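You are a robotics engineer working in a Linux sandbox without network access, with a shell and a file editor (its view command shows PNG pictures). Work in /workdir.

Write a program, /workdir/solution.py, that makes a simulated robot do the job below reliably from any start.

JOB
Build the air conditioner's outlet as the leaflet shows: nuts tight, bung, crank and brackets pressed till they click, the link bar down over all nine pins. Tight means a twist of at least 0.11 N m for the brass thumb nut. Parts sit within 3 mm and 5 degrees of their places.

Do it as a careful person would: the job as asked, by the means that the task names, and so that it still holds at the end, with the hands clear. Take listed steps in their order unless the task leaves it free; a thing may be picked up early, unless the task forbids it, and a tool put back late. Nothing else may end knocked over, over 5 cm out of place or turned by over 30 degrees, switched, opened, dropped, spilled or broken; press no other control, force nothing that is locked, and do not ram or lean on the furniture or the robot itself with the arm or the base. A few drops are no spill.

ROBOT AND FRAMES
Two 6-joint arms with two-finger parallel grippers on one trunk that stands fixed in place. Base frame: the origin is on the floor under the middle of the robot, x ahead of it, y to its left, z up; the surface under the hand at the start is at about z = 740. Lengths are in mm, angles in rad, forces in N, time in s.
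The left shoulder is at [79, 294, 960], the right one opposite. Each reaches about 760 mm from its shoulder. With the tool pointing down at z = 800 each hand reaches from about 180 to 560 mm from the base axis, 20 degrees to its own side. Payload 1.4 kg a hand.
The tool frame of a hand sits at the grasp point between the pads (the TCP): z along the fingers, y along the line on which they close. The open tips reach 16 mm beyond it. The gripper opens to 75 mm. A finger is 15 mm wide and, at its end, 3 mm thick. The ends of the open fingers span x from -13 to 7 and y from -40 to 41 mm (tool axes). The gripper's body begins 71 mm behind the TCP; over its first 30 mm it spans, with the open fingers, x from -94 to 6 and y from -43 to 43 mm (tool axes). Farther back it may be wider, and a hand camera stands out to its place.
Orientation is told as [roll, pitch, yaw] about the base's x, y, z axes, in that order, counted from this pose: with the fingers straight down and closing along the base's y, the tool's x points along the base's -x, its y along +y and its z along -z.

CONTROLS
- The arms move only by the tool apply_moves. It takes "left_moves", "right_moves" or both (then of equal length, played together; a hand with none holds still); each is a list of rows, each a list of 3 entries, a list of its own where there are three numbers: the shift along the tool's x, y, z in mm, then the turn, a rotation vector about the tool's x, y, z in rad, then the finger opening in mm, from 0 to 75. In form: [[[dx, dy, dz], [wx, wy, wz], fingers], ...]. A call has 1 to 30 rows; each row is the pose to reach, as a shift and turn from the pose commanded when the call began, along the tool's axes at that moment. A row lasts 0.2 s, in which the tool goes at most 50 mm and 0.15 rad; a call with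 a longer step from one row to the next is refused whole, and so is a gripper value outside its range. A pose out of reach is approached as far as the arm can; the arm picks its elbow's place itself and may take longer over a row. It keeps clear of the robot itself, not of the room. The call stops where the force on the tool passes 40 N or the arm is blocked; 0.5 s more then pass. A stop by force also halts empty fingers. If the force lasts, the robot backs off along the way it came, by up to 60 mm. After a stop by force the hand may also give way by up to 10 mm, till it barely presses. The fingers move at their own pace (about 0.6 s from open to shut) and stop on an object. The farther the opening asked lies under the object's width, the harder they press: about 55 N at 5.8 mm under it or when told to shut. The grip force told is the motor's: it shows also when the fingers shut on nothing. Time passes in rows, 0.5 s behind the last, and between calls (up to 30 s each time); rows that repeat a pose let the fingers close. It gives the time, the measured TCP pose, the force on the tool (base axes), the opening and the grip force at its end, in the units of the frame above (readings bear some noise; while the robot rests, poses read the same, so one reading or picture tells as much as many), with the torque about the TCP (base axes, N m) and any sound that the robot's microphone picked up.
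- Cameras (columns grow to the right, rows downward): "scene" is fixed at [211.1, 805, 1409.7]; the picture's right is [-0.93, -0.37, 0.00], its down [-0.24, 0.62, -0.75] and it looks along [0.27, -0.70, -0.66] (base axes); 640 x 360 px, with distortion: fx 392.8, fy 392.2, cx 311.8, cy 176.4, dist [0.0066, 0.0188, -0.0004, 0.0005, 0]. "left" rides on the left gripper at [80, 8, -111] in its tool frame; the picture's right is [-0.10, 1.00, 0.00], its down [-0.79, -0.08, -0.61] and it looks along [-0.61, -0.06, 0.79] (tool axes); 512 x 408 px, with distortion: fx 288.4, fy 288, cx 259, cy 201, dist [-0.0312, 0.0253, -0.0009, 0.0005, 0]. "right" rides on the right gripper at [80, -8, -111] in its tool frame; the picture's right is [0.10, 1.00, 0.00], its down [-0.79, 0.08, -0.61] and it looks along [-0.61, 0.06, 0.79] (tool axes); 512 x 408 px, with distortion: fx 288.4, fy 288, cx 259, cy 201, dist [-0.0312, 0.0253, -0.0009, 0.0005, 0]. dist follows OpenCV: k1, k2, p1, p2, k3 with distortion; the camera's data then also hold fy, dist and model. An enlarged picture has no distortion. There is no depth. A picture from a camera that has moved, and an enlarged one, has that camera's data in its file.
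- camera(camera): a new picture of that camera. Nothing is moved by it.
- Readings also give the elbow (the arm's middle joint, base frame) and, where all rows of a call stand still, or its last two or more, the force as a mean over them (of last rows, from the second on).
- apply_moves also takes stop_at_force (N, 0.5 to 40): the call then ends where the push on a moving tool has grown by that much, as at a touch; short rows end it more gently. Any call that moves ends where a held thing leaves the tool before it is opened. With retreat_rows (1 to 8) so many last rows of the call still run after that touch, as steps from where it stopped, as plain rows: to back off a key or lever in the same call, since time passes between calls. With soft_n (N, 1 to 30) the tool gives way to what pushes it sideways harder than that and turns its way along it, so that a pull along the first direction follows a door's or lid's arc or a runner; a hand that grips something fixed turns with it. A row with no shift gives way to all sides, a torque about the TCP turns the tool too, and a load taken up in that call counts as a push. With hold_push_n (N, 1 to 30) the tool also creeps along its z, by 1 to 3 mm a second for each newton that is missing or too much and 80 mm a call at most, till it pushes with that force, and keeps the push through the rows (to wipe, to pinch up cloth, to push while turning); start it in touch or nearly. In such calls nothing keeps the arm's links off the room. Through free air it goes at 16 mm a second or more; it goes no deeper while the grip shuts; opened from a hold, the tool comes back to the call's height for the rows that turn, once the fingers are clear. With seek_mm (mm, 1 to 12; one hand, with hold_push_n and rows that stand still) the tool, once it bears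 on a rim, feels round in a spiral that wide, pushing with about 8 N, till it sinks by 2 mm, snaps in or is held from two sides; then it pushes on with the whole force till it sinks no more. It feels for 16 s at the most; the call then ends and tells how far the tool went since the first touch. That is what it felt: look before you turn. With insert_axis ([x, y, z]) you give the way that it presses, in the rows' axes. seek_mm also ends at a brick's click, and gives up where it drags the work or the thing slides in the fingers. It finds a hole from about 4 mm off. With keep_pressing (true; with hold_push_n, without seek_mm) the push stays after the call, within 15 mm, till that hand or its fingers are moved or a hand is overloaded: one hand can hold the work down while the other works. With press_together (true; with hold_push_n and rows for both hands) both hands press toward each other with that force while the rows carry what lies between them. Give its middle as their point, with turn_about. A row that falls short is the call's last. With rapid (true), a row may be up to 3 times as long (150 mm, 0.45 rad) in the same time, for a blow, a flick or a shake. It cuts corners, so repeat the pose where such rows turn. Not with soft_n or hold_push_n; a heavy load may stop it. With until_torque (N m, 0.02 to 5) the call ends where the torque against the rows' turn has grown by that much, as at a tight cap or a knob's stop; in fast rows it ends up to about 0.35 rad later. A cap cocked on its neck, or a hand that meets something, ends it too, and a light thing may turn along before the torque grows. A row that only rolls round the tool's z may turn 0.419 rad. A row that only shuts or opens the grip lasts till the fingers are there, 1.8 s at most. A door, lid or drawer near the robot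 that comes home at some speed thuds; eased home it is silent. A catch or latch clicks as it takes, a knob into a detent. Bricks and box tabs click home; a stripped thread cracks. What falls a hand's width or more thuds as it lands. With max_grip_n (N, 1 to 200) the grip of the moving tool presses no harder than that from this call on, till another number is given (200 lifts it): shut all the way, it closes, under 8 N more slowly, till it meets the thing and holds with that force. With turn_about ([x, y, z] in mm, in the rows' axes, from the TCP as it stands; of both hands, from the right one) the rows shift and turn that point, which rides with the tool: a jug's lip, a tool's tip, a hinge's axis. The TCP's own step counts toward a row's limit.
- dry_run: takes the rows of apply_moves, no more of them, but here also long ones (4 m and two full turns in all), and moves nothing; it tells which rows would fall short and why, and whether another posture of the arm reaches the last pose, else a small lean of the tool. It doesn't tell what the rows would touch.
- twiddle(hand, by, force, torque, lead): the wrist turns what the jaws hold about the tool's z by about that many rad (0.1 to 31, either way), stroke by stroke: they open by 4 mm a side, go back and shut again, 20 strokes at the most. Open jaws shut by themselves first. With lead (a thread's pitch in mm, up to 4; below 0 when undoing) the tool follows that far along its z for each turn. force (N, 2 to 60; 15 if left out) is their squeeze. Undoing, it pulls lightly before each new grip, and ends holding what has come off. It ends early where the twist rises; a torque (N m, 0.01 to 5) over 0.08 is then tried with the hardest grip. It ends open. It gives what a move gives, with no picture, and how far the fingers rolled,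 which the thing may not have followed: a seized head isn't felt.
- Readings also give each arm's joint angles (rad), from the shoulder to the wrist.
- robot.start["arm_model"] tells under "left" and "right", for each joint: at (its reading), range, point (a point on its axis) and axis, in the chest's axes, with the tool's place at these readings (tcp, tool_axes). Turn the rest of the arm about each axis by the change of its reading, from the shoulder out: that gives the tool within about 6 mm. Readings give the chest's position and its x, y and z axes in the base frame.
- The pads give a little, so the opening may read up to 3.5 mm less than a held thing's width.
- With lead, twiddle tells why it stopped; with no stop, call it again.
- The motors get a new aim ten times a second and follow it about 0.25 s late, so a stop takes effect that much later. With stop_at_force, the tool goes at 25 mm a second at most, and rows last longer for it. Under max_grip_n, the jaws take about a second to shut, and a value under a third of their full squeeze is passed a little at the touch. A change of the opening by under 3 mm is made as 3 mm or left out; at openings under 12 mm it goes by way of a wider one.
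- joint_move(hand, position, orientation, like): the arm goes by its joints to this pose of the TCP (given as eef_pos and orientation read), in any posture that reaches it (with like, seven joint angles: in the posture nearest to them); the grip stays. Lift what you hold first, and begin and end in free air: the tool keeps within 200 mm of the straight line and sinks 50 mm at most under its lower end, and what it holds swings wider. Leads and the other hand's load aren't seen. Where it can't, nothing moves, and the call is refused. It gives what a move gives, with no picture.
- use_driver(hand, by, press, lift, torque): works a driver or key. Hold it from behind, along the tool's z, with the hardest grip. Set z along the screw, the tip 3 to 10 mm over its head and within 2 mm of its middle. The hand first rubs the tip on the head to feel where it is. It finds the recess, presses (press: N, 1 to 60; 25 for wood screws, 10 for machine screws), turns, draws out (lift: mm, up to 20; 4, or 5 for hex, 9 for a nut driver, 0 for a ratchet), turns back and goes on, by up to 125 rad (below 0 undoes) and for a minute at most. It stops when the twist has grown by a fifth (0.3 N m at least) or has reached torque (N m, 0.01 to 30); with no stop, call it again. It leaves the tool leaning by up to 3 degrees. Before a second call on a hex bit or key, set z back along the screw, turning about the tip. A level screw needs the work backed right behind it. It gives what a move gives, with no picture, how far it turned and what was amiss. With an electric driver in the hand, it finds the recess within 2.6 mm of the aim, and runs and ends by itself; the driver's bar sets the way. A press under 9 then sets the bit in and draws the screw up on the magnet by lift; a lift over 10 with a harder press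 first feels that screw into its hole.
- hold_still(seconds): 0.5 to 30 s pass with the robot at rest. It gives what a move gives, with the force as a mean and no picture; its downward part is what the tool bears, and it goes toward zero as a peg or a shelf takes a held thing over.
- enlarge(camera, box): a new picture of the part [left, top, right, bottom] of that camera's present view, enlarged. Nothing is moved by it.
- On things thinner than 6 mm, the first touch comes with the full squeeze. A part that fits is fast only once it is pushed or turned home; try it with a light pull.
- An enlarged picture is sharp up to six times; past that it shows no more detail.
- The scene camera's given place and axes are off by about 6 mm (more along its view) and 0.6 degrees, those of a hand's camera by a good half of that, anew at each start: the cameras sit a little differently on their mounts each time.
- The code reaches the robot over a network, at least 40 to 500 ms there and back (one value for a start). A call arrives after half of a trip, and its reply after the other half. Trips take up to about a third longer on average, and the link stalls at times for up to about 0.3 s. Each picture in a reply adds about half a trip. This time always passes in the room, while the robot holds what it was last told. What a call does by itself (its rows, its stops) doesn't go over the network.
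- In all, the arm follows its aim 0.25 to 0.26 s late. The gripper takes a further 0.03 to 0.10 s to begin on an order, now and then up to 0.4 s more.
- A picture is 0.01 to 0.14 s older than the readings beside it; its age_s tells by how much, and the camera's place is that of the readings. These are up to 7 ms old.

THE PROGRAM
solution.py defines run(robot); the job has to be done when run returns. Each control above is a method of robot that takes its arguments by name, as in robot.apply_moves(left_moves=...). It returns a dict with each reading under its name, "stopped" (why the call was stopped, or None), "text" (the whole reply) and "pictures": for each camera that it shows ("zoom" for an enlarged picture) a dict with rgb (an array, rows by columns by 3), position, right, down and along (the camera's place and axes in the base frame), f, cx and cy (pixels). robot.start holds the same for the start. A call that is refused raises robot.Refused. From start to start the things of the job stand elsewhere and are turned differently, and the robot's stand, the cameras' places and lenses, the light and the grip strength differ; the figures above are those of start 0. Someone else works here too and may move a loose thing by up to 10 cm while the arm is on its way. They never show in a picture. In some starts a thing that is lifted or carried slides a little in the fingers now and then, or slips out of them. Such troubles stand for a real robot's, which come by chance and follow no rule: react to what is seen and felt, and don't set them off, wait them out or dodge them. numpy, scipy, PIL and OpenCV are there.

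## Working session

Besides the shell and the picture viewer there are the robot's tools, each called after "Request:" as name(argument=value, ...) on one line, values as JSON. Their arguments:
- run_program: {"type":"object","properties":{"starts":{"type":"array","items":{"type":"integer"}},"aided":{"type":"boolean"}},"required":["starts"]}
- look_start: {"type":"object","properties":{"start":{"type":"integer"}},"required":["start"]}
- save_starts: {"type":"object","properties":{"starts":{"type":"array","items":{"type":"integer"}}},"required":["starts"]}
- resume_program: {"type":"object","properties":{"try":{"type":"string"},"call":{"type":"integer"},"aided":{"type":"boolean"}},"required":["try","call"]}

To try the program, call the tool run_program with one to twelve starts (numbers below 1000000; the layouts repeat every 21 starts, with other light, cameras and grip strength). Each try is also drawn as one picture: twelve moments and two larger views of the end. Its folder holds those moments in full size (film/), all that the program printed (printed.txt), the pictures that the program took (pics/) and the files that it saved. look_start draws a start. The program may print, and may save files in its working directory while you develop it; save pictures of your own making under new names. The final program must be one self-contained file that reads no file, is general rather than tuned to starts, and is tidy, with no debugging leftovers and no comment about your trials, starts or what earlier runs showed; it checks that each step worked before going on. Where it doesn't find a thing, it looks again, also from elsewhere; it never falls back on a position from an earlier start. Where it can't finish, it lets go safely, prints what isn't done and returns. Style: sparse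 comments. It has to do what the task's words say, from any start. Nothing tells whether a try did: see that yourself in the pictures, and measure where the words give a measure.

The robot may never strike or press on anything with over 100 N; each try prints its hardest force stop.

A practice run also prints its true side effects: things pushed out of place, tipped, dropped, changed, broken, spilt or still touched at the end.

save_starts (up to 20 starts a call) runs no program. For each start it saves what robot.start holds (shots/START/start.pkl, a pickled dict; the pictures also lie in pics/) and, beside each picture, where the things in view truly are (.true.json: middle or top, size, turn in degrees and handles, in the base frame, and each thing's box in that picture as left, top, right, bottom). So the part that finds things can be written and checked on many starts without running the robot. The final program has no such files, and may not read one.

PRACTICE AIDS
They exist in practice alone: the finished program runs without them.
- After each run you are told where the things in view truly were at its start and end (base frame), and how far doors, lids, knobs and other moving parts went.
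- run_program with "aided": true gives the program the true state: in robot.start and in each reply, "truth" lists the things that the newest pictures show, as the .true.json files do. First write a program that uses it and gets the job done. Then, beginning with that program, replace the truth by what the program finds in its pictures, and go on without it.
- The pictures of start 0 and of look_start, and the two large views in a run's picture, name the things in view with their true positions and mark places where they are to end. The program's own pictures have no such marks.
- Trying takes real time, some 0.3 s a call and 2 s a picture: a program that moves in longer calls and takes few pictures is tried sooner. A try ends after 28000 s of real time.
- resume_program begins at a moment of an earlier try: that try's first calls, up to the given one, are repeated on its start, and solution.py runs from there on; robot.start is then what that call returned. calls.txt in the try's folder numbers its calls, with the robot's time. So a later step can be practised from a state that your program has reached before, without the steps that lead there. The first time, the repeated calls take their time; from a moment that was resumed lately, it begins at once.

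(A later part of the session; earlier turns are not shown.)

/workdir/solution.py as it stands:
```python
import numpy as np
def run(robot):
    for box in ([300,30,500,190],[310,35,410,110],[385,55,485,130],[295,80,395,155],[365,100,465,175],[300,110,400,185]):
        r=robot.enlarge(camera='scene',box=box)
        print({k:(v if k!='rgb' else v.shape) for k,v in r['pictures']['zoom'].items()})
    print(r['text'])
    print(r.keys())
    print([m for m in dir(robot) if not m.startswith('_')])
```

View /workdir/v/a.png

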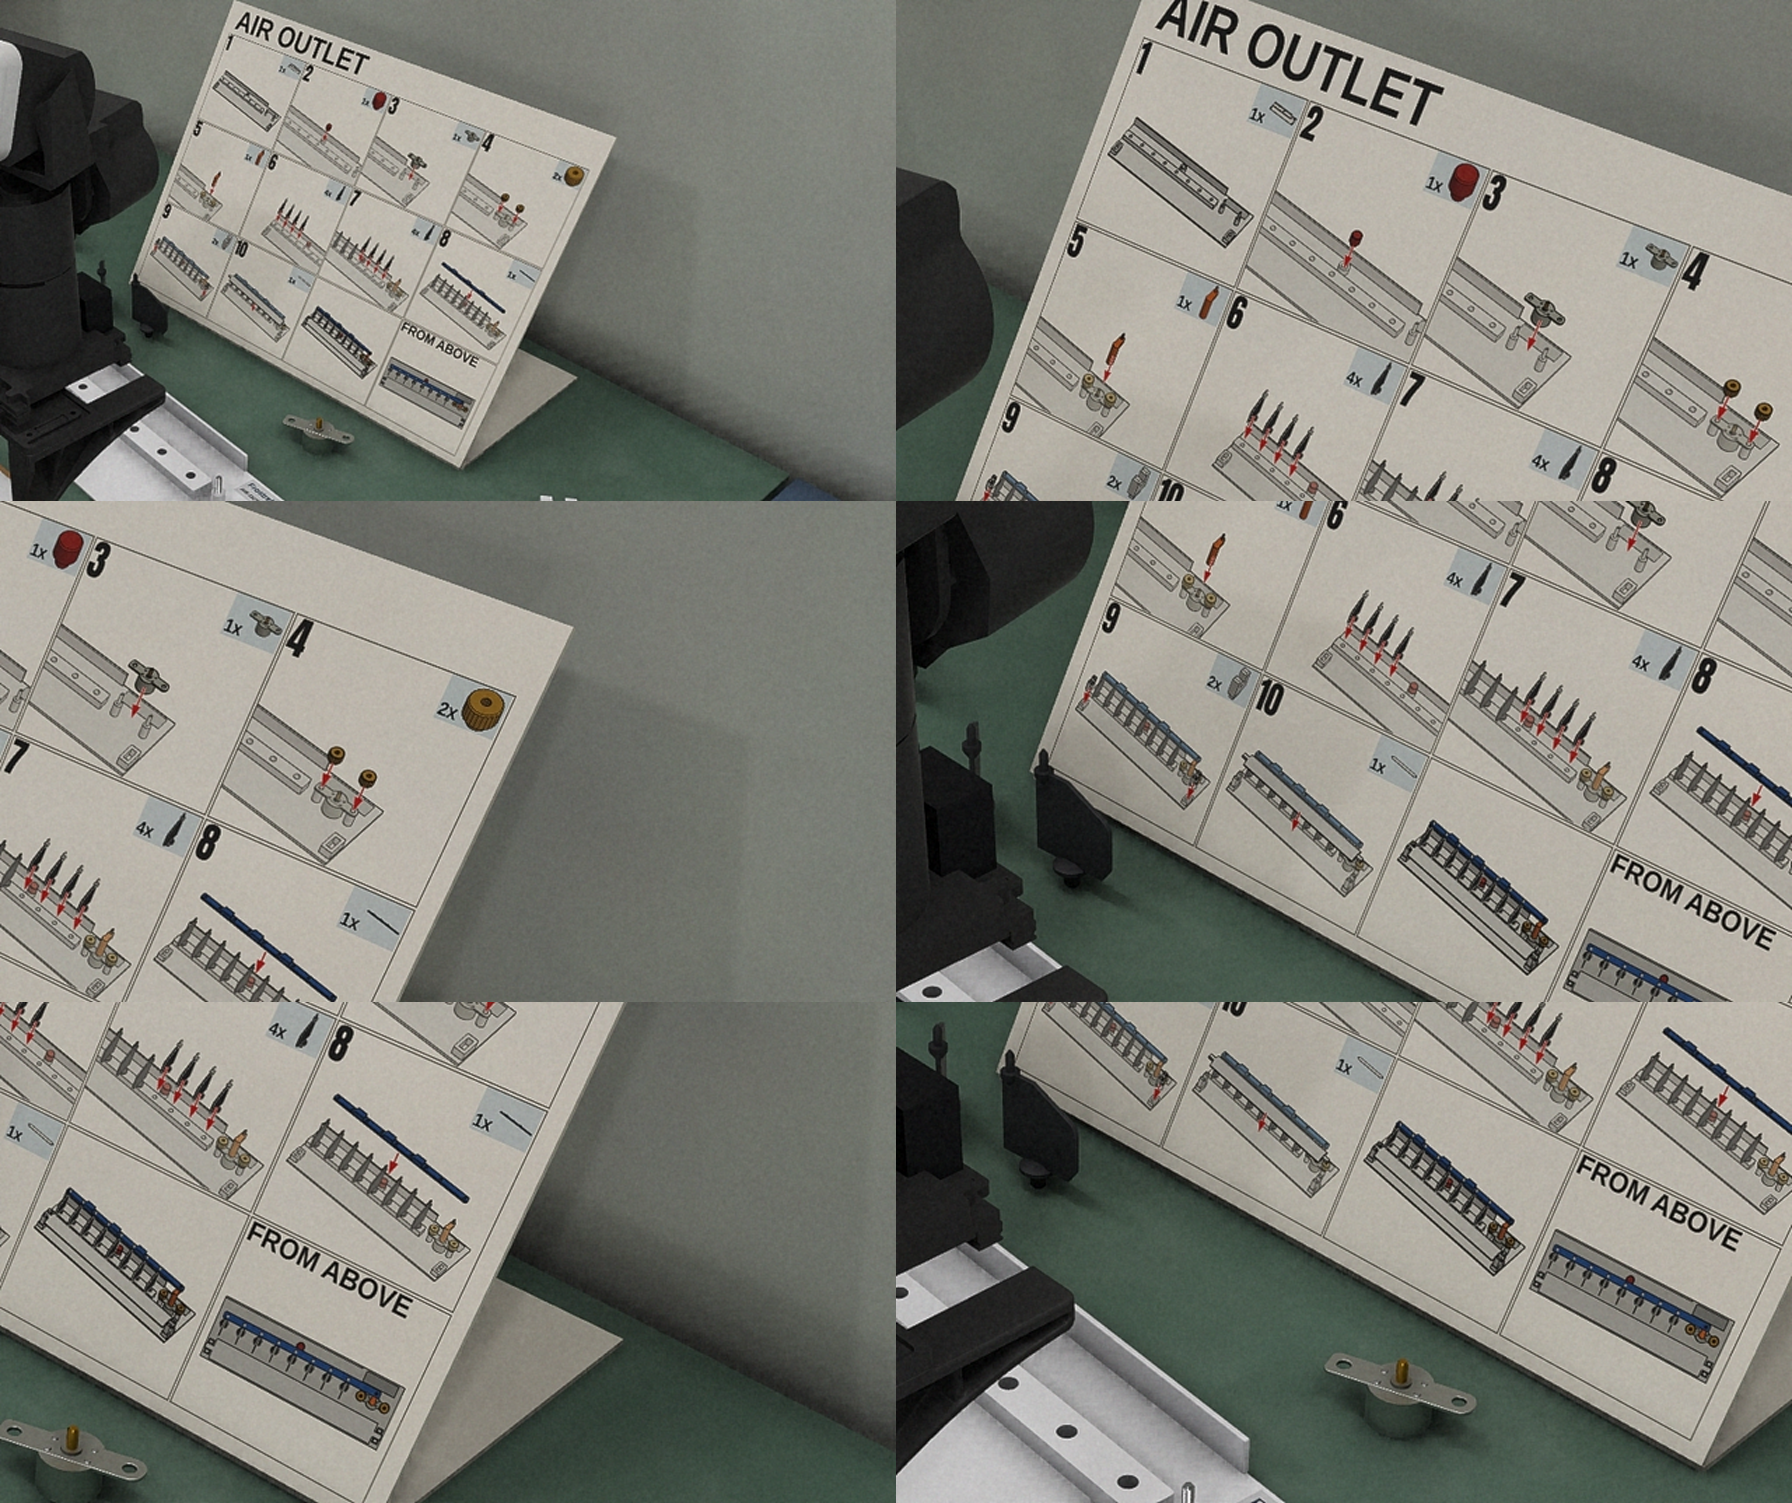

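```bash
cd /workdir; python3 - <<'E'
import json,pickle,numpy as np
for s in range(20):
    T={}
    for c in ['scene','left','right']:
        for t in json.load(open(f'shots/{s}/pics/000_{c}.true.json'))['things']:
            T[(t['name'],tuple(t['centre']))]=t
    o=f'{s}: '
    for k in sorted(T):
        t=T[k];c=t['centre']
        r=min(np.hypot(c[0]-60,c[1]-300),np.hypot(c[0]-60,c[1]+300))
        n={'air outlet base':'BASE','brass thumb nut':'nut','drain bung':'bung','link bar':'bar','louvre':'louv','louvre bracket':'brk','swing motor':'mot','vane':'v'}.get(k[0],k[0])
        o+=f"{n}({c[0]:.0f},{c[1]:.0f},{c[2]:.0f} y{t['yaw']:.0f}"+(f" t{t['tilt']}" if t['tilt'] else '')+f" r{r:.0f}) "
    print(o)
E
```

```text
0: BASE(519,47,759 y-87 r524) nut(250,75,747 y-150 r294) nut(623,-145,747 y91 r584) bung(480,-325,749 y137 r421) bar(306,65,763 y-94 r340) louv(378,60,763 y-94 r398) brk(627,-97,746 y-72 t90 r602) mot(297,-333,755 y-46 r239) v(270,368,774 y17 r221) v(277,450,774 y156 r264) v(334,307,778 y-87 r274) v(384,417,774 y-97 r344) v(476,422,774 y94 r434) v(572,362,778 y-87 r516) v(681,448,774 y61 r638) v(730,205,774 y142 r677) 
1: BASE(476,100,759 y-90 r462) nut(311,-156,762 y-171 r289) nut(481,-186,762 y169 r436) bung(399,-277,749 y-98 r340) bar(283,106,763 y-88 r296) louv(356,109,763 y-88 r352) brk(302,-291,746 y61 t90 r242) mot(591,-148,755 y-120 r552) v(197,376,774 y48 r157) v(263,511,774 y-168 r293) v(325,531,774 y13 r352) v(408,532,774 y-53 r418) v(473,544,774 y-166 r480) v(518,378,778 y-90 r465) v(594,266,774 y128 r535) v(612,364,774 y-116 r556) 
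2: BASE(692,9,759 y-88 r696) nut(427,-233,747 y8 r373) nut(711,-373,747 y-154 r655) bung(370,-388,749 y72 r322) bar(446,32,763 y-99 r470) louv(518,20,763 y-99 r537) brk(753,-269,746 y0 t90 r694) mot(371,-322,755 y-103 r312) v(376,169,774 y-1 r342) v(386,426,774 y165 r350) v(507,312,778 y-90 r447) v(525,424,774 y-178 r481) v(587,268,778 y-90 r528) v(588,457,774 y-145 r551) v(600,390,774 y-94 r547) v(736,374,774 y-29 r680) 
3: BASE(575,-40,759 y-94 r577) nut(329,-150,747 y-83 r308) nut(507,-401,749 y1 t90 r458) bung(356,-435,749 y20 r325) bar(366,-50,763 y-90 r395) louv(439,-50,763 y-90 r454) brk(483,-442,746 y-148 t90 r446) brk(782,-372,746 y-141 t90 r726) mot(704,-170,755 y-70 r657) v(292,194,774 y-140 r255) v(313,90,774 y6 r329) v(377,409,774 y122 r335) v(442,355,774 y31 r386) v(510,352,774 y-61 r453) v(706,58,774 y5 r690) v(755,256,774 y-5 r696) 
4: BASE(547,-62,759 y91 r542) nut(352,-464,747 y1 r335) nut(361,-316,762 y147 r301) bung(271,-333,749 y113 r214) bar(343,-79,763 y-85 r359) louv(416,-73,763 y-85 r422) brk(492,-350,762 y-7 t3 r435) mot(650,-356,755 y-175 r593) v(267,228,774 y-162 r219) v(272,44,774 y157 r332) v(338,255,778 y-86 r282) v(341,211,778 y-86 r295) v(379,394,774 y-29 r333) v(462,343,774 y102 r404) v(679,-64,774 y1 r662) v(727,212,774 y-137 r673) 
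5: BASE(501,59,759 y-96 r503) nut(434,-314,747 y134 r374) nut(588,-261,747 y-126 r529) bung(205,-94,749 y86 r252) bar(252,29,763 y-88 r332) louv(325,32,763 y-88 r377) brk(379,-170,746 y110 t90 r344) mot(296,-328,755 y31 r238) v(201,201,774 y0 r172) v(222,460,774 y-19 r228) v(251,260,774 y-79 r195) v(309,457,774 y-47 r294) v(441,462,774 y143 r414) v(517,318,778 y-90 r457) v(517,362,778 y-90 r461) v(586,436,774 y-81 r543) 
6: BASE(503,-26,759 y-90 r521) nut(385,-410,747 y50 r343) nut(391,-251,747 y-124 r335) bung(304,-211,749 y-128 r260) bar(289,17,763 y-89 r364) louv(362,18,763 y-89 r413) brk(642,-274,746 y94 t90 r583) mot(627,-125,755 y55 r593) v(260,269,774 y151 r202) v(313,402,774 y60 r273) v(432,423,774 y-72 r392) v(497,379,774 y102 r444) v(518,440,774 y50 r479) v(607,433,774 y110 r563) v(611,167,774 y26 r567) v(626,-41,774 y-29 r622) 
7: BASE(568,-46,759 y-87 r568) nut(435,-279,749 y178 t90 r376) nut(685,-258,747 y-151 r626) bung(445,-424,749 y169 r404) bar(366,-50,763 y-90 r395) louv(439,-50,763 y-90 r454) brk(322,-360,746 y53 t90 r269) brk(373,-429,746 y-148 t90 r339) mot(309,-191,755 y97 r272) v(313,-6,774 y141 r388) v(404,324,774 y67 r345) v(457,262,778 y-90 r399) v(576,351,774 y130 r519) v(617,218,778 y-90 r563) v(667,47,774 y-178 r658) v(689,326,774 y-106 r630) 
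8: BASE(472,30,759 y-88 r493) nut(471,-210,762 y-104 r421) nut(587,-8,747 y-6 r602) bung(570,-57,749 y-141 r565) bar(266,50,763 y-90 r324) louv(339,50,763 y-90 r375) brk(240,-349,746 y114 t90 r187) mot(234,-189,755 y165 r206) v(215,218,774 y-11 r175) v(217,97,774 y12 r257) v(272,462,774 y-134 r267) v(342,466,774 y-168 r327) v(535,457,774 y-161 r500) v(582,216,774 y-162 r529) v(604,457,774 y-149 r566) v(610,360,774 y152 r553) 
9: BASE(509,117,759 y-90 r485) nut(532,-310,747 y175 r472) nut(620,-40,747 y145 r617) bung(251,-218,749 y37 r208) bar(287,71,763 y-92 r322) louv(360,69,763 y-92 r379) brk(475,-123,746 y177 t90 r451) mot(674,-161,755 y-125 r630) v(355,547,774 y132 r385) v(435,524,774 y-8 r437) v(488,416,778 y-91 r443) v(510,530,774 y-155 r505) v(567,370,778 y-91 r512) v(568,414,778 y-91 r521) v(588,510,774 y-103 r568) v(694,414,774 y-8 r644) 
10: BASE(469,-39,759 y-90 r485) nut(242,-399,762 y65 r207) nut(368,-368,762 y89 r315) bung(322,-438,749 y-94 r296) bar(271,-48,763 y-88 r329) louv(344,-45,763 y-88 r382) brk(611,-365,746 y-177 t90 r555) mot(421,-342,759 y-85 r363) v(220,133,774 y-170 r231) v(263,365,774 y18 r213) v(335,366,774 y-173 r283) v(357,218,778 y-90 r308) v(394,402,774 y81 r349) v(396,331,774 y-151 r337) v(581,225,774 y9 r526) v(642,359,774 y-86 r585) 
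11: BASE(470,51,759 y-92 r480) nut(208,-100,747 y-100 r249) nut(394,-350,747 y-176 r338) bung(213,-231,749 y1 r168) bar(265,35,763 y-89 r335) louv(338,36,763 y-89 r383) brk(608,-306,746 y99 t90 r548) mot(219,-309,755 y-162 r159) v(249,351,778 y-89 r196) v(268,465,774 y40 r265) v(320,449,774 y-167 r300) v(372,468,774 y-176 r354) v(409,354,778 y-89 r353) v(568,466,774 y-78 r534) v(575,161,774 y-5 r533) v(582,362,774 y-126 r526) 
12: BASE(539,119,759 y-89 r512) nut(350,-304,747 y-1 r290) nut(542,-150,762 y3 r505) bung(592,-278,749 y50 r532) bar(324,102,763 y-94 r330) louv(397,97,763 y-94 r393) brk(248,-280,746 y-1 t90 r189) mot(686,-253,755 y-77 r628) v(231,141,774 y-157 r233) v(242,278,774 y-27 r183) v(283,513,774 y-111 r308) v(357,412,778 y-90 r317) v(454,471,774 y49 r430) v(600,372,774 y168 r545) v(641,441,774 y-17 r598) v(695,420,774 y156 r646) 
13: BASE(504,-15,759 y-90 r528) nut(273,-307,747 y-42 r213) nut(541,-386,747 y122 r489) bung(636,-237,749 y-63 r579) bar(313,20,763 y-90 r377) louv(386,20,763 y-90 r430) brk(257,-165,746 y132 t90 r239) mot(716,-298,755 y61 r656) v(261,211,774 y102 r220) v(261,322,774 y-18 r202) v(315,434,774 y-170 r288) v(360,405,774 y159 r318) v(407,312,778 y-90 r347) v(506,399,774 y108 r457) v(631,76,774 y-6 r613) v(697,334,774 y-127 r638) 
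14: BASE(526,100,759 y-90 r507) nut(472,-283,747 y138 r412) nut(584,-279,747 y157 r524) bung(389,-281,749 y122 r330) bar(316,100,763 y-90 r325) louv(389,100,763 y-90 r385) brk(626,71,746 y40 t90 r611) mot(554,-187,759 y-91 r507) v(259,179,774 y37 r233) v(262,274,774 y24 r204) v(300,399,774 y178 r260) v(379,468,774 y72 r361) v(522,358,778 y-88 r466) v(532,545,774 y22 r532) v(602,361,778 y-88 r545) v(619,522,774 y-59 r601) 
15: BASE(576,100,759 y-90 r553) nut(418,-296,747 y-29 r358) nut(710,-224,747 y157 r654) bung(506,-292,749 y153 r446) bar(382,102,763 y-93 r378) louv(455,99,763 y-93 r443) brk(349,-118,746 y36 t90 r342) mot(341,-299,755 y81 r281) v(345,365,778 y-93 r292) v(375,565,774 y-132 r412) v(381,496,774 y-44 r376) v(425,362,778 y-93 r370) v(458,514,774 y17 r452) v(615,520,774 y118 r597) v(673,251,774 y15 r615) v(677,411,774 y2 r627) 
16: BASE(516,69,759 y-90 r511) nut(653,-284,747 y-17 r593) bung(444,-169,749 y-124 r406) bar(317,70,763 y-90 r345) louv(390,69,763 y-90 r403) brk(622,-46,746 y-122 t90 r617) brk(718,-298,746 y138 t90 r658) mot(365,-329,755 y-71 r306) v(252,58,774 y6 r309) v(319,480,774 y120 r315) v(382,451,774 y173 r356) v(407,362,778 y-90 r352) v(472,469,774 y-154 r445) v(487,318,778 y-90 r427) v(660,398,774 y-12 r608) v(667,463,774 y45 r629) 
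17: BASE(576,100,759 y-90 r553) nut(424,-236,762 y-87 r370) nut(671,-118,747 y21 r638) bung(694,-271,749 y-155 r635) bar(376,96,763 y-88 r376) louv(449,98,763 y-88 r438) brk(327,-152,746 y-21 t90 r305) mot(489,-269,755 y-154 r430) v(312,403,774 y171 r272) v(318,238,774 y172 r265) v(326,470,774 y38 r316) v(409,519,774 y155 r412) v(466,353,778 y-92 r409) v(509,515,774 y-29 r498) v(668,508,774 y-91 r643) v(739,417,774 y-126 r689) 
18: BASE(476,100,759 y-90 r462) nut(314,-286,747 y133 r254) nut(386,-67,747 y125 r401) bung(214,78,749 y73 r270) bar(266,100,763 y-90 r287) louv(339,100,763 y-90 r343) brk(488,-278,746 y178 t90 r429) mot(373,-288,755 y178 r313) v(227,442,774 y-28 r219) v(228,292,774 y8 r168) v(294,364,778 y-94 r243) v(297,408,778 y-94 r260) v(342,500,774 y-140 r346) v(430,502,774 y33 r422) v(574,246,774 y-37 r517) v(666,516,774 y65 r643) 
19: BASE(521,31,759 y-87 r534) nut(265,-325,747 y-165 r207) bung(497,-248,752 y-90 t90 r440) bar(316,25,763 y-89 r376) louv(389,26,763 y-89 r428) brk(633,-286,746 y-31 t90 r573) brk(648,-13,746 y82 t90 r654) mot(398,-364,755 y-118 r344) v(259,219,774 y44 r215) v(305,504,774 y51 r319) v(394,342,778 y-89 r337) v(395,298,778 y-89 r335) v(408,417,774 y100 r367) v(481,459,774 y-105 r450) v(600,466,774 y132 r565) v(642,229,774 y-160 r586) 
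```

```bash
cd /workdir; mkdir -p src; cat > src/x0.py <<'E'
import numpy as np, time, pickle
from scipy.spatial.transform import Rotation as Rot
R0=np.diag([-1.,1,-1])
def ori(o): return Rot.from_euler('xyz',o).as_matrix()@R0
def run(robot):
    s=robot.start
    cmd={h:(np.array(s[h+'_eef_pos']),ori(s[h+'_orientation'])) for h in('left','right')}
    def go(h,p,rpy,op=75,**k):
        p0,Ra=cmd[h]; R=ori(rpy); p=np.array(p,float)
        d=Ra.T@(p-p0); w=Rot.from_matrix(Ra.T@R).as_rotvec()
        n=int(max(np.linalg.norm(d)/25,np.linalg.norm(w)/0.1))+1
        rows=[[list(d*(i+1)/n),list(w*(i+1)/n),op] for i in range(n)]
        t=time.time()
        r=robot.apply_moves(**{h+'_moves':rows},**k)
        cmd[h]=(p,R)
        print('go',p,rpy,n,'real',round(time.time()-t,2),'t',r['time'],r['stopped'],'err',np.round(np.array(r[h+'_eef_pos'])-p,1),np.round(np.array(r[h+'_orientation'])-rpy,3),r[h+'_force'],list(r.get('pictures',{})))
        return r
    r=go('left',[400,250,900],[0,0,0])
    print(r['text'])
    r=robot.hold_still(seconds=1); print(r['text'])
    r=go('left',[450,150,860],[0,0,0])
    t=time.time();r=robot.camera(camera='left');print(time.time()-t,r['text'],r.keys())
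    for i in range(6): go('left',[450+i+1,150,860],[0,0,0])
    for i in range(6): go('left',[456-i-1,150,860],[0,0,0])
    for i in range(6): go('left',[450,150,860+i+1],[0,0,0])
    for i in range(6): go('left',[450,150,866-i-1],[0,0,0])
    for i in range(6): go('left',[450,150+i+1,860],[0,0,0])
    for i in range(6): go('left',[450,156-i-1,860],[0,0,0])
    r=robot.dry_run(left_moves=[[[-200,0,0],[0,0,0],75]]); print(r)
E
cp src/x0.py solution.py
```

```text
(no output)
```

Request:
run_program(starts=[0])

```text
start 0: the program ran to its end; ended at 45 s after 41 calls; force stops 0; side effects: none; picture: runs/004_start0/film.png
truly, at the start (base frame, mm): air outlet base middle [519.0, 47.0, 759.0], turned -87.0 degrees; vane middle [681.0, 448.0, 774.0], turned 61.0 degrees; vane middle [334.0, 307.0, 778.0], turned -87.0 degrees; vane middle [277.0, 450.0, 774.0], turned 156.0 degrees; vane middle [384.0, 417.0, 774.0], turned -97.0 degrees; vane middle [476.0, 422.0, 774.0], turned 94.0 degrees; vane middle [270.0, 368.0, 774.0], turned 17.0 degrees; vane middle [572.0, 362.0, 778.0], turned -87.0 degrees; vane middle [730.0, 205.0, 774.0], turned 142.0 degrees; swing motor middle [297.0, -333.0, 755.0], turned -46.0 degrees; link bar middle [306.0, 65.0, 763.0], turned -94.0 degrees; louvre middle [378.0, 60.0, 763.0], turned -94.0 degrees; drain bung middle [480.0, -325.0, 749.0], turned 137.0 degrees; brass thumb nut middle [250.0, 75.0, 747.0], turned -150.0 degrees; brass thumb nut middle [623.0, -145.0, 747.0], turned 91.0 degrees; louvre bracket middle [627.0, -97.0, 746.0], turned -72.0 degrees
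truly, at the end (base frame, mm): air outlet base middle [519.0, 47.0, 759.0], turned -87.0 degrees; vane middle [681.0, 448.0, 774.0], turned 61.0 degrees; vane middle [334.0, 307.0, 778.0], turned -87.0 degrees; vane middle [277.0, 450.0, 774.0], turned 156.0 degrees; vane middle [384.0, 417.0, 774.0], turned -97.0 degrees; vane middle [476.0, 422.0, 774.0], turned 94.0 degrees; vane middle [270.0, 368.0, 774.0], turned 17.0 degrees; vane middle [572.0, 362.0, 778.0], turned -87.0 degrees; vane middle [730.0, 205.0, 774.0], turned 142.0 degrees; swing motor middle [297.0, -333.0, 755.0], turned -46.0 degrees; link bar middle [306.0, 65.0, 763.0], turned -94.0 degrees; louvre middle [378.0, 60.0, 763.0], turned -94.0 degrees; drain bung middle [480.0, -325.0, 749.0], turned 137.0 degrees; brass thumb nut middle [250.0, 75.0, 747.0], turned -150.0 degrees; brass thumb nut middle [623.0, -145.0, 747.0], turned 91.0 degrees; louvre bracket middle [607.0, -339.0, 746.0], turned 165.0 degrees
 [-2.1, 0.4, -1.2] []
go [450. 150. 865.] [0, 0, 0] 1 real 0.44 t 26.5 None err [ 0.4 -0.6  0.5] [-0.002 -0.002 -0.003] [-2.6, 0.6, -0.4] []
go [450. 150. 864.] [0, 0, 0] 1 real 0.49 t 27.6 None err [-1.2  0.  -0.6] [ 0.     0.003 -0.003] [4.7, -2.1, 0.9] []
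go [450. 150. 863.] [0, 0, 0] 1 real 0.6 t 28.6 None err [-0.7  0.3 -0.4] [ 0.     0.002 -0.002] [3.5, -0.6, 1.2] []
go [450. 150. 862.] [0, 0, 0] 1 real 0.44 t 29.7 None err [-0.6 -0.1 -0.1] [ 0.     0.002 -0.002] [-3.3, 0.5, -0.3] []
go [450. 150. 861.] [0, 0, 0] 1 real 0.46 t 30.8 None err [-0.2  0.3  0.6] [ 0.     0.    -0.002] [0.6, -0.2, -0.1] []
go [450. 150. 860.] [0, 0, 0] 1 real 0.45 t 31.8 None err [-0.4  0.6 -0.7] [0.    0.002 0.   ] [1.1, -0.2, 0.6] []
go [450. 151. 860.] [0, 0, 0] 1 real 0.48 t 32.9 None err [-0.5 -0.1 -0.8] [0.    0.002 0.   ] [-1.3, 0.1, -0.3] []
go [450. 152. 860.] [0, 0, 0] 1 real 0.61 t 34.0 None err [ 1.3 -0.9  0.8] [-0.002 -0.002  0.   ] [-4.5, 0.9, 0.3] []
go [450. 153. 860.] [0, 0, 0] 1 real 0.46 t 35.1 None err [ 0.  -0.6 -0.8] [0.    0.002 0.002] [2.4, -1.0, 0.1] []
go [450. 154. 860.] [0, 0, 0] 1 real 0.47 t 36.1 None err [ 0.4 -1.1 -0.8] [0.    0.002 0.002] [3.4, -2.2, -0.5] []
go [450. 155. 860.] [0, 0, 0] 1 real 0.48 t 37.2 None err [ 0.   0.  -1.4] [0.    0.002 0.002] [3.6, -0.7, 0.4] []
go [450. 156. 860.] [0, 0, 0] 1 real 0.47 t 38.3 None err [ 0.  -0.3 -1.1] [0.    0.002 0.002] [3.7, -1.3, 0.3] []
go [450. 155. 860.] [0, 0, 0] 1 real 0.62 t 39.4 None err [-0.3  0.1 -0.5] [0.    0.002 0.   ] [-1.5, -0.2, -0.4] []
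go [450. 154. 860.] [0, 0, 0] 1 real 0.49 t 40.4 None err [-0.3  1.1 -0.4] [0.    0.002 0.   ] [-1.4, 0.9, 0.3] []
go [450. 153. 860.] [0, 0, 0] 1 real 0.48 t 41.5 None err [0.3 0.5 0.5] [ 0.    -0.002 -0.002] [-3.2, 1.8, -0.7] []
go [450. 152. 860.] [0, 0, 0] 1 real 0.47 t 42.5 None err [0.5 1.7 0.4] [-0.002 -0.002 -0.002] [-2.7, 2.0, 0.0] []
go [450. 151. 860.] [0, 0, 0] 1 real 0.51 t 43.6 None err [0.1 1.6 0.5] [-0.002 -0.002 -0.002] [-2.3, 1.6, -0.9] []
go [450. 150. 860.] [0, 0, 0] 1 real 0.6 t 44.7 None err [1.3 1.  0.6] [-0.002 -0.003 -0.002] [-3.3, 1.9, -0.6] []
{'stopped': None, 'text': 'left hand would fall short: row 1 (row 1: joint 4 at its end (1 is at the shoulder); short by 141.0 mm and 0.0 rad; no clear posture reaches the last pose from here)', 'left hand would fall short': 'row 1 (row 1: joint 4 at its end (1 is at the shoulder); short by 141.0 mm and 0.0 rad; no clear posture reaches the last pose from here)', 'pictures': {}}
```

```bash
cd /workdir; ls runs/*0/pics | head -30
```

```text
000_left.json
000_left.png
000_right.json
000_right.png
000_scene.json
000_scene.png
005_left.json
005_left.png
```

```bash
cd /workdir; head -90 runs/004_start0/printed.txt
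```

```text
go [400. 250. 900.] [0, 0, 0] 4 real 0.74 t 1.6 None err [-1.1  0.7  2.2] [ 0.002 -0.004  0.   ] [4.4, -0.9, 0.0] []
time: 1.6
left_eef_pos: [398.9, 250.7, 902.2]
left_orientation: [0.002, -0.004, 0.0]
left_force: [4.4, -0.9, 0.0]
left_ft_torque: [0.01, 0.04, 0.01]
left_opening: 75.1
left_grip_force: 0.0
left_joint angles: [0.129, 0.468, 0.0, 1.555, 1.115, 1.574, 0.131]
left_elbow: [198.0, 282.1, 1196.0]
right_eef_pos: [346.1, -495.5, 952.5]
right_orientation: [-0.009, -0.002, -0.002]
right_force: [0.5, 0.4, 0.8]
right_ft_torque: [-0.05, 0.01, -0.02]
right_opening: 75.1
right_grip_force: 0.0
right_joint angles: [-0.532, 0.429, 0.0, 1.41, 1.295, 1.578, -0.531]
right_elbow: [171.9, -366.3, 1200.1]
left joints allow a turn about the tool's z of: [2.269, -1.92]
chest position: [-0.1, 0.2, 960.2]
chest axes: [[1.0, 0.0, 0.0], [0.0, 1.0, 0.0], [0.0, 0.0, 1.0]]
time: 3.5
left_eef_pos: [398.5, 250.6, 901.9]
left_orientation: [0.003, -0.002, 0.0]
left_force: [0.5, -0.9, 1.0]
left_mean force: [0.7, -0.27, 0.85]
left_ft_torque: [0.02, 0.03, 0.0]
left_opening: 75.1
left_grip_force: 0.2
left_joint angles: [0.129, 0.468, 0.0, 1.557, 1.115, 1.574, 0.131]
left_elbow: [198.0, 282.1, 1196.0]
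right_eef_pos: [346.1, -495.5, 952.6]
right_orientation: [-0.009, -0.002, -0.002]
right_force: [-0.4, 0.1, 0.3]
right_mean force: [0.08, -0.2, 0.04]
right_ft_torque: [0.0, 0.01, -0.04]
right_opening: 75.1
right_grip_force: 0.0
right_joint angles: [-0.532, 0.429, 0.0, 1.41, 1.295, 1.578, -0.531]
right_elbow: [171.9, -366.3, 1200.1]
chest position: [-0.1, 0.2, 960.2]
chest axes: [[1.0, 0.0, 0.0], [0.0, 1.0, 0.0], [0.0, 0.0, 1.0]]
go [450. 150. 860.] [0, 0, 0] 5 real 0.8 t 5.4 None err [ 0.5 -4.1  0.8] [-0.002 -0.007 -0.003] [-5.9, 1.9, -0.6] []
0.6170220375061035 taken dict_keys(['stopped', 'text', 'taken', 'pictures'])
go [451. 150. 860.] [0, 0, 0] 1 real 0.58 t 7.0 None err [ 0.1 -3.6  1.1] [-0.002 -0.005 -0.003] [0.1, -0.4, 0.2] []
go [452. 150. 860.] [0, 0, 0] 1 real 0.46 t 8.1 None err [-0.6 -2.9  1.4] [-0.002 -0.005 -0.001] [0.2, -1.6, 0.8] []
go [453. 150. 860.] [0, 0, 0] 1 real 0.51 t 9.3 None err [-0.8 -1.8  1.3] [-0.002 -0.004  0.   ] [-8.0, 2.3, -1.0] []
go [454. 150. 860.] [0, 0, 0] 1 real 0.48 t 10.4 None err [-0.9 -2.   1.3] [-0.002 -0.005  0.   ] [-4.2, 1.5, -0.2] []
go [455. 150. 860.] [0, 0, 0] 1 real 0.47 t 11.4 None err [-0.2 -1.8  1.7] [-0.002 -0.005  0.   ] [-4.3, 1.7, -0.3] []
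go [456. 150. 860.] [0, 0, 0] 1 real 0.63 t 12.5 None err [ 0.5 -1.8  0.9] [-0.002 -0.005  0.   ] [-5.0, 1.6, -0.9] []
go [455. 150. 860.] [0, 0, 0] 1 real 0.54 t 13.7 None err [-0.6 -0.9 -0.7] [0.    0.002 0.   ] [-0.1, -0.5, 0.5] []
go [454. 150. 860.] [0, 0, 0] 1 real 0.49 t 14.7 None err [ 0.9 -0.5 -0.2] [0.    0.    0.002] [-1.9, 1.5, -0.8] []
go [453. 150. 860.] [0, 0, 0] 1 real 0.53 t 15.8 None err [-0.3  0.6 -0.5] [0.    0.004 0.002] [4.6, -2.8, -0.6] []
go [452. 150. 860.] [0, 0, 0] 1 real 0.51 t 16.9 None err [-0.3 -0.1 -0.5] [0.    0.004 0.   ] [3.7, -1.7, 0.6] []
go [451. 150. 860.] [0, 0, 0] 1 real 0.66 t 17.9 None err [-1.  -0.3 -0.1] [ 0.     0.004 -0.002] [2.2, -0.6, 0.3] []
go [450. 150. 860.] [0, 0, 0] 1 real 0.46 t 19.0 None err [-0.7  0.1 -1. ] [ 0.     0.004 -0.002] [4.2, -1.1, -1.6] []
go [450. 150. 861.] [0, 0, 0] 1 real 0.49 t 20.0 None err [-0.7  0.7 -1.2] [ 0.     0.004 -0.002] [0.5, -1.4, -0.9] []
go [450. 150. 862.] [0, 0, 0] 1 real 0.48 t 21.1 None err [-0.2 -0.4  0.1] [-0.002  0.    -0.002] [0.1, 0.8, -2.0] []
go [450. 150. 863.] [0, 0, 0] 1 real 0.44 t 22.2 None err [ 0.  -0.5 -0.1] [ 0.     0.    -0.002] [-1.5, 0.0, -0.6] []
go [450. 150. 864.] [0, 0, 0] 1 real 0.6 t 23.3 None err [ 0.  -0.6 -0.8] [ 0.     0.    -0.002] [-0.7, 0.3, -1.1] []
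go [450. 150. 865.] [0, 0, 0] 1 real 0.45 t 24.4 None err [ 0.  -0.5 -0.5] [ 0.     0.    -0.003] [-1.6, 0.4, -1.4] []
go [450. 150. 866.] [0, 0, 0] 1 real 0.45 t 25.4 None err [ 0.3 -0.5 -0.3] [-0.002  0.    -0.003] [-2.1, 0.4, -1.2] []
go [450. 150. 865.] [0, 0, 0] 1 real 0.44 t 26.5 None err [ 0.4 -0.6  0.5] [-0.002 -0.002 -0.003] [-2.6, 0.6, -0.4] []
go [450. 150. 864.] [0, 0, 0] 1 real 0.49 t 27.6 None err [-1.2  0.  -0.6] [ 0.     0.003 -0.003] [4.7, -2.1, 0.9] []
go [450. 150. 863.] [0, 0, 0] 1 real 0.6 t 28.6 None err [-0.7  0.3 -0.4] [ 0.     0.002 -0.002] [3.5, -0.6, 1.2] []
go [450. 150. 862.] [0, 0, 0] 1 real 0.44 t 29.7 None err [-0.6 -0.1 -0.1] [ 0.     0.002 -0.002] [-3.3, 0.5, -0.3] []
go [450. 150. 861.] [0, 0, 0] 1 real 0.46 t 30.8 None err [-0.2  0.3  0.6] [ 0.     0.    -0.002] [0.6, -0.2, -0.1] []
go [450. 150. 860.] [0, 0, 0] 1 real 0.45 t 31.8 None err [-0.4  0.6 -0.7] [0.    0.002 0.   ] [1.1, -0.2, 0.6] []
go [450. 151. 860.] [0, 0, 0] 1 real 0.48 t 32.9 None err [-0.5 -0.1 -0.8] [0.    0.002 0.   ] [-1.3, 0.1, -0.3] []
go [450. 152. 860.] [0, 0, 0] 1 real 0.61 t 34.0 None err [ 1.3 -0.9  0.8] [-0.002 -0.002  0.   ] [-4.5, 0.9, 0.3] []
go [450. 153. 860.] [0, 0, 0] 1 real 0.46 t 35.1 None err [ 0.  -0.6 -0.8] [0.    0.002 0.002] [2.4, -1.0, 0.1] []
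go [450. 154. 860.] [0, 0, 0] 1 real 0.47 t 36.1 None err [ 0.4 -1.1 -0.8] [0.    0.002 0.002] [3.4, -2.2, -0.5] []
go [450. 155. 860.] [0, 0, 0] 1 real 0.48 t 37.2 None err [ 0.   0.  -1.4] [0.    0.002 0.002] [3.6, -0.7, 0.4] []
go [450. 156. 860.] [0, 0, 0] 1 real 0.47 t 38.3 None err [ 0.  -0.3 -1.1] [0.    0.002 0.002] [3.7, -1.3, 0.3] []
go [450. 155. 860.] [0, 0, 0] 1 real 0.62 t 39.4 None err [-0.3  0.1 -0.5] [0.    0.002 0.   ] [-1.5, -0.2, -0.4] []
go [450. 154. 860.] [0, 0, 0] 1 real 0.49 t 40.4 None err [-0.3  1.1 -0.4] [0.    0.002 0.   ] [-1.4, 0.9, 0.3] []
go [450. 153. 860.] [0, 0, 0] 1 real 0.48 t 41.5 None err [0.3 0.5 0.5] [ 0.    -0.002 -0.002] [-3.2, 1.8, -0.7] []
go [450. 152. 860.] [0, 0, 0] 1 real 0.47 t 42.5 None err [0.5 1.7 0.4] [-0.002 -0.002 -0.002] [-2.7, 2.0, 0.0] []
go [450. 151. 860.] [0, 0, 0] 1 real 0.51 t 43.6 None err [0.1 1.6 0.5] [-0.002 -0.002 -0.002] [-2.3, 1.6, -0.9] []
go [450. 150. 860.] [0, 0, 0] 1 real 0.6 t 44.7 None err [1.3 1.  0.6] [-0.002 -0.003 -0.002] [-3.3, 1.9, -0.6] []
{'stopped': None, 'text': 'left hand would fall short: row 1 (row 1: joint 4 at its end (1 is at the shoulder); short by 141.0 mm and 0.0 rad; no clear posture reaches the last pose from here)', 'left hand would fall short': 'row 1 (row 1: joint 4 at its end (1 is at the shoulder); short by 141.0 mm and 0.0 rad; no clear posture reaches the last pose from here)', 'pictures': {}}
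```

View /workdir/runs/004_start0/film.png

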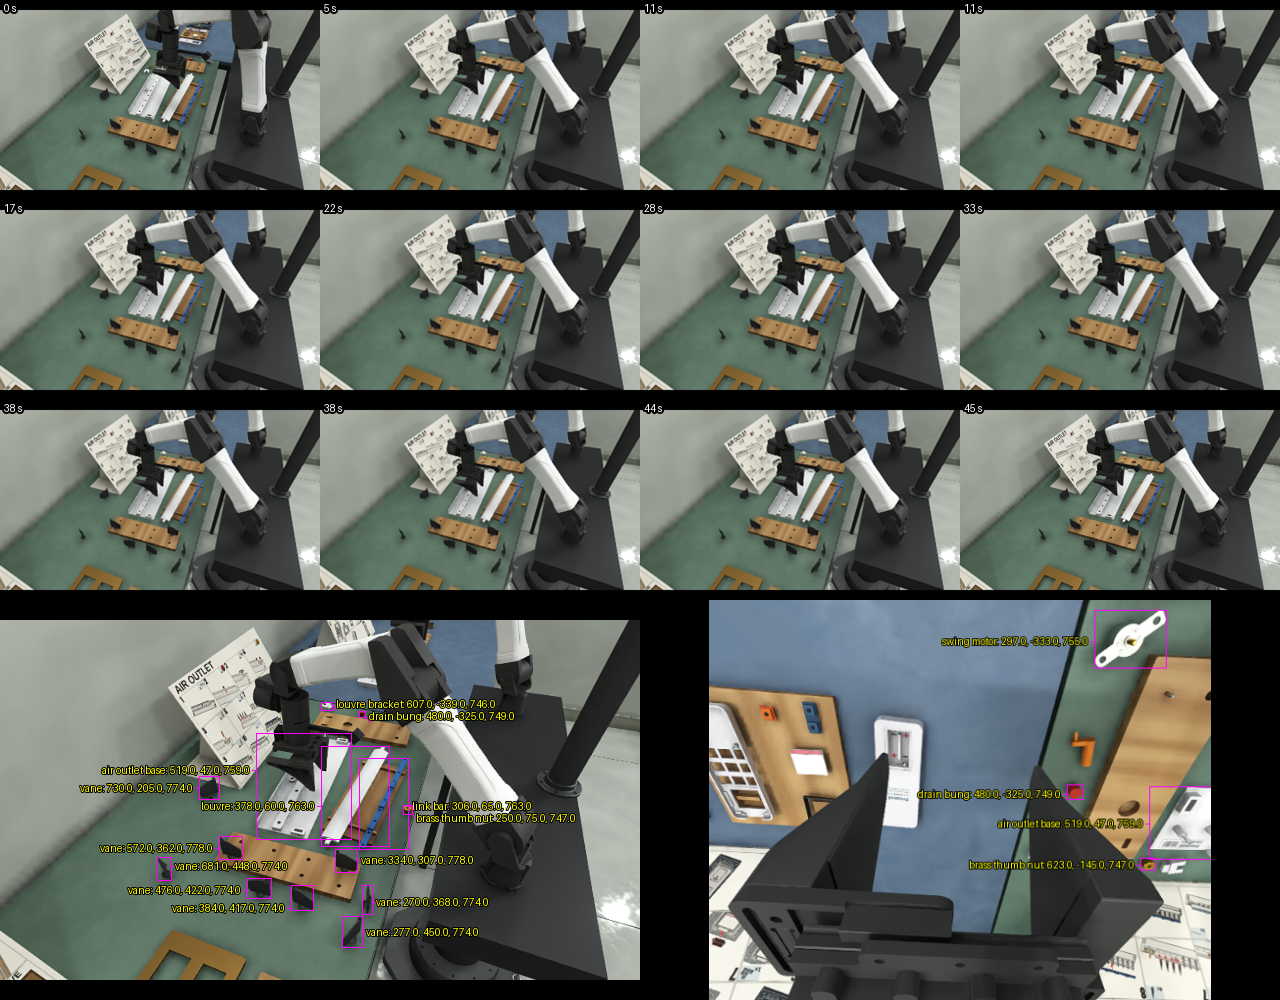

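```bash
cd /workdir; cat > src/xl.py <<'E'
import numpy as np, time, pickle, math
from scipy.spatial.transform import Rotation as Rot
R0=np.diag([-1.,1,-1])
def ori(o): return Rot.from_euler('xyz',o).as_matrix()@R0
def rx(a): return Rot.from_rotvec([a,0,0]).as_matrix()
def ry(a): return Rot.from_rotvec([0,a,0]).as_matrix()
def rz(a): return Rot.from_rotvec([0,0,a]).as_matrix()
D=np.pi/180
LO=np.array([-2.58,-1.536,0.25,-1.536,0.035,-2.059]);HI=np.array([2.58,2.059,3.054,1.536,3.107,2.059])
def ik(h,p,R):
    b=np.array([60.,300 if h=='left' else -300,960])
    w=np.array(p)-166.8*R[:,2]-b
    a=math.atan2(w[1],w[0])
    Rl=rz(-a)@R
    z=Rl[:,2]
    q5=math.asin(np.clip(z[1],-1,1)); th=math.atan2(z[0],z[2])%(2*np.pi)
    r=math.hypot(w[0],w[1])-20-73.9*math.sin(th); zz=w[2]-73.9*math.cos(th)
    L=math.hypot(r,zz); l1=264;l2=252.24
    c=(L*L-l1*l1-l2*l2)/(2*l1*l2)
    if abs(c)>1: return None
    e=math.acos(c)
    q2=math.atan2(r,zz)-math.atan2(l2*math.sin(e),l1+l2*math.cos(e))
    q3=e+0.2402
    q4=th-q2-q3
    xr=np.array([math.cos(th),0,-math.sin(th)]); yr=np.cross(z,xr)
    q6=math.atan2(Rl[:,0]@yr,Rl[:,0]@xr)
    return np.array([a,q2,q3,q4,q5+np.pi/2,q6])
def ok(h,p,R):
    q=ik(h,p,R)
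    return q is not None and (q>LO).all() and (q<HI).all()
CAM={'left':(np.array([80.,8,-111]),np.array([-.61,-.06,.79])),'right':(np.array([80.,-8,-111]),np.array([-.61,.06,.79]))}
class X:
    def __init__(s,robot):
        s.r=robot; st=robot.start; s.last=st; s.n=0; s.log=[]
        s.cmd={h:(np.array(st[h+'_eef_pos']),ori(st[h+'_orientation'])) for h in('left','right')}
        s.op={h:min(75,st[h+'_opening']) for h in s.cmd}
    def go(s,h,p,R,op=None,v=35,hold=1,**k):
        p0,Ra=s.cmd[h]; p=np.array(p,float)
        if op is None: op=s.op[h]
        s.op[h]=op
        d=Ra.T@(p-p0); w=Rot.from_matrix(Ra.T@R).as_rotvec()
        n=min(30-hold,int(max(np.linalg.norm(d)/v,np.linalg.norm(w)/0.13))+1)
        rows=[[list(d*(i+1)/n),list(w*(i+1)/n),op] for i in range(n)]
        rows+=rows[-1:]*hold
        r=s.r.apply_moves(**{h+'_moves':rows},**k)
        s.cmd[h]=(p,R); s.last=r
        if r['stopped']: s.cmd[h]=s.meas(h)
        print('go',h,np.round(p),n,'t',r['time'],r['stopped'],'err',np.round(np.array(r[h+'_eef_pos'])-p,1),r[h+'_force'],r[h+'_opening'],r[h+'_grip_force'],r.get('sound',''))
        return r
    def meas(s,h): return np.array(s.last[h+'_eef_pos']),ori(s.last[h+'_orientation'])
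    def pic(s,h,pt=None,k=1,name=''):
        if pt is None: r=s.r.camera(camera=h); P=r['pictures'][h]; s.P=P
        else:
            P=s.P; d=np.array(pt)-P['position']; z=d@P['along']
            u=P['cx']+P['f']*(d@P['right'])/z; v=P['cy']+P['f']*(d@P['down'])/z
            H,W=P['rgb'].shape[:2]
            u=np.clip(u,W/2/k,W-W/2/k); v=np.clip(v,H/2/k,H-H/2/k)
            r=s.r.enlarge(camera=h,box=[u-W/2/k,v-H/2/k,u+W/2/k,v+H/2/k]); P=r['pictures']['zoom']
        s.log.append(dict(name=name,hand=h,pic=P,read={k:v for k,v in s.last.items() if k not in('pictures','text')},truth=r.get('truth')))
        return P
    def view(s,h,pt,dist,yaw=0,pitch=0,roll=0,up=15):
        R=rz(yaw*D)@ry(-pitch*D)@rx(roll*D)@R0
        c,a=CAM[h]; a=ry(up*D)@a
        p=np.array(pt)-R@(c+a*dist)
        if not ok(h,p,R): print('unreachable',pt,p,ik(h,p,R)); return False
        s.go(h,p,R); return True
    def save(s): pickle.dump(s.log,open('log.pkl','wb'))
E
python3 - <<'E'
import sys; sys.path.insert(0,'/workdir/src')
from xl import *
print(ik('left',[347.9,187.6,954.8],ori([-0.007,-0.005,-0.002])),ik('right',[346.0,-495.5,952.5],ori([-0.009,-0.002,-0.002])))
E
cat > src/x1.py <<'E'
def run(robot):
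    x=X(robot)
    L='left';Rr='right'
    # leaflet
    x.go(L,[480,80,930],rz(-25*D)@ry(-25*D)@R0)
    P=x.pic(L,name='leaf')
    for i in range(3):
        for j in range(3):
            r=robot.enlarge(camera=L,box=[96+i*100,20+j*90,96+i*100+128,20+j*90+102])
    x.go(L,[380,200,930],R0)
    for pt,yaw in (([515,190,755],0),([519,100,755],-20),([525,20,755],-30)):
        if x.view(L,pt,240,yaw,0):
            x.pic(L,name='base'); x.pic(L,pt,2.5,'basez')
    for pt,yaw in (([310,200,760],0),([310,100,760],-20),([378,220,760],-20)):
        if x.view(L,pt,240,yaw,0):
            x.pic(L,name='bar'); x.pic(L,pt,3,'barz')
    for pt,yaw in (([384,417,775],0),([384,417,775],70),([384,417,775],-60),([334,307,775],0)):
        if x.view(L,pt,260,yaw,0,up=5):
            x.pic(L,name='vane'); x.pic(L,pt,3,'vanez')
    x.go(L,[300,400,950],R0)
    for pt,yaw,pi in (([525,-100,755],20,0),([525,-100,755],70,0),([297,-333,755],0,0),([297,-333,755],60,0),([430,-315,750],0,0),([480,-325,750],60,0),([625,-120,750],20,15),([607,-339,750],0,15),([607,-339,750],60,0),([300,-100,760],30,0),([370,-130,760],30,0)):
        if x.view(Rr,pt,220,yaw,pi):
            x.pic(Rr,name='r'); x.pic(Rr,pt,3,'rz')
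    x.save()
E
cat src/xl.py src/x1.py > solution.py
```

```text
[-0.36965931  0.1384548   1.77572848  1.22022751  1.56606127 -0.36765882] [-0.59656111  0.28176632  1.61018632  1.24294188  1.56446108 -0.59457332]
```

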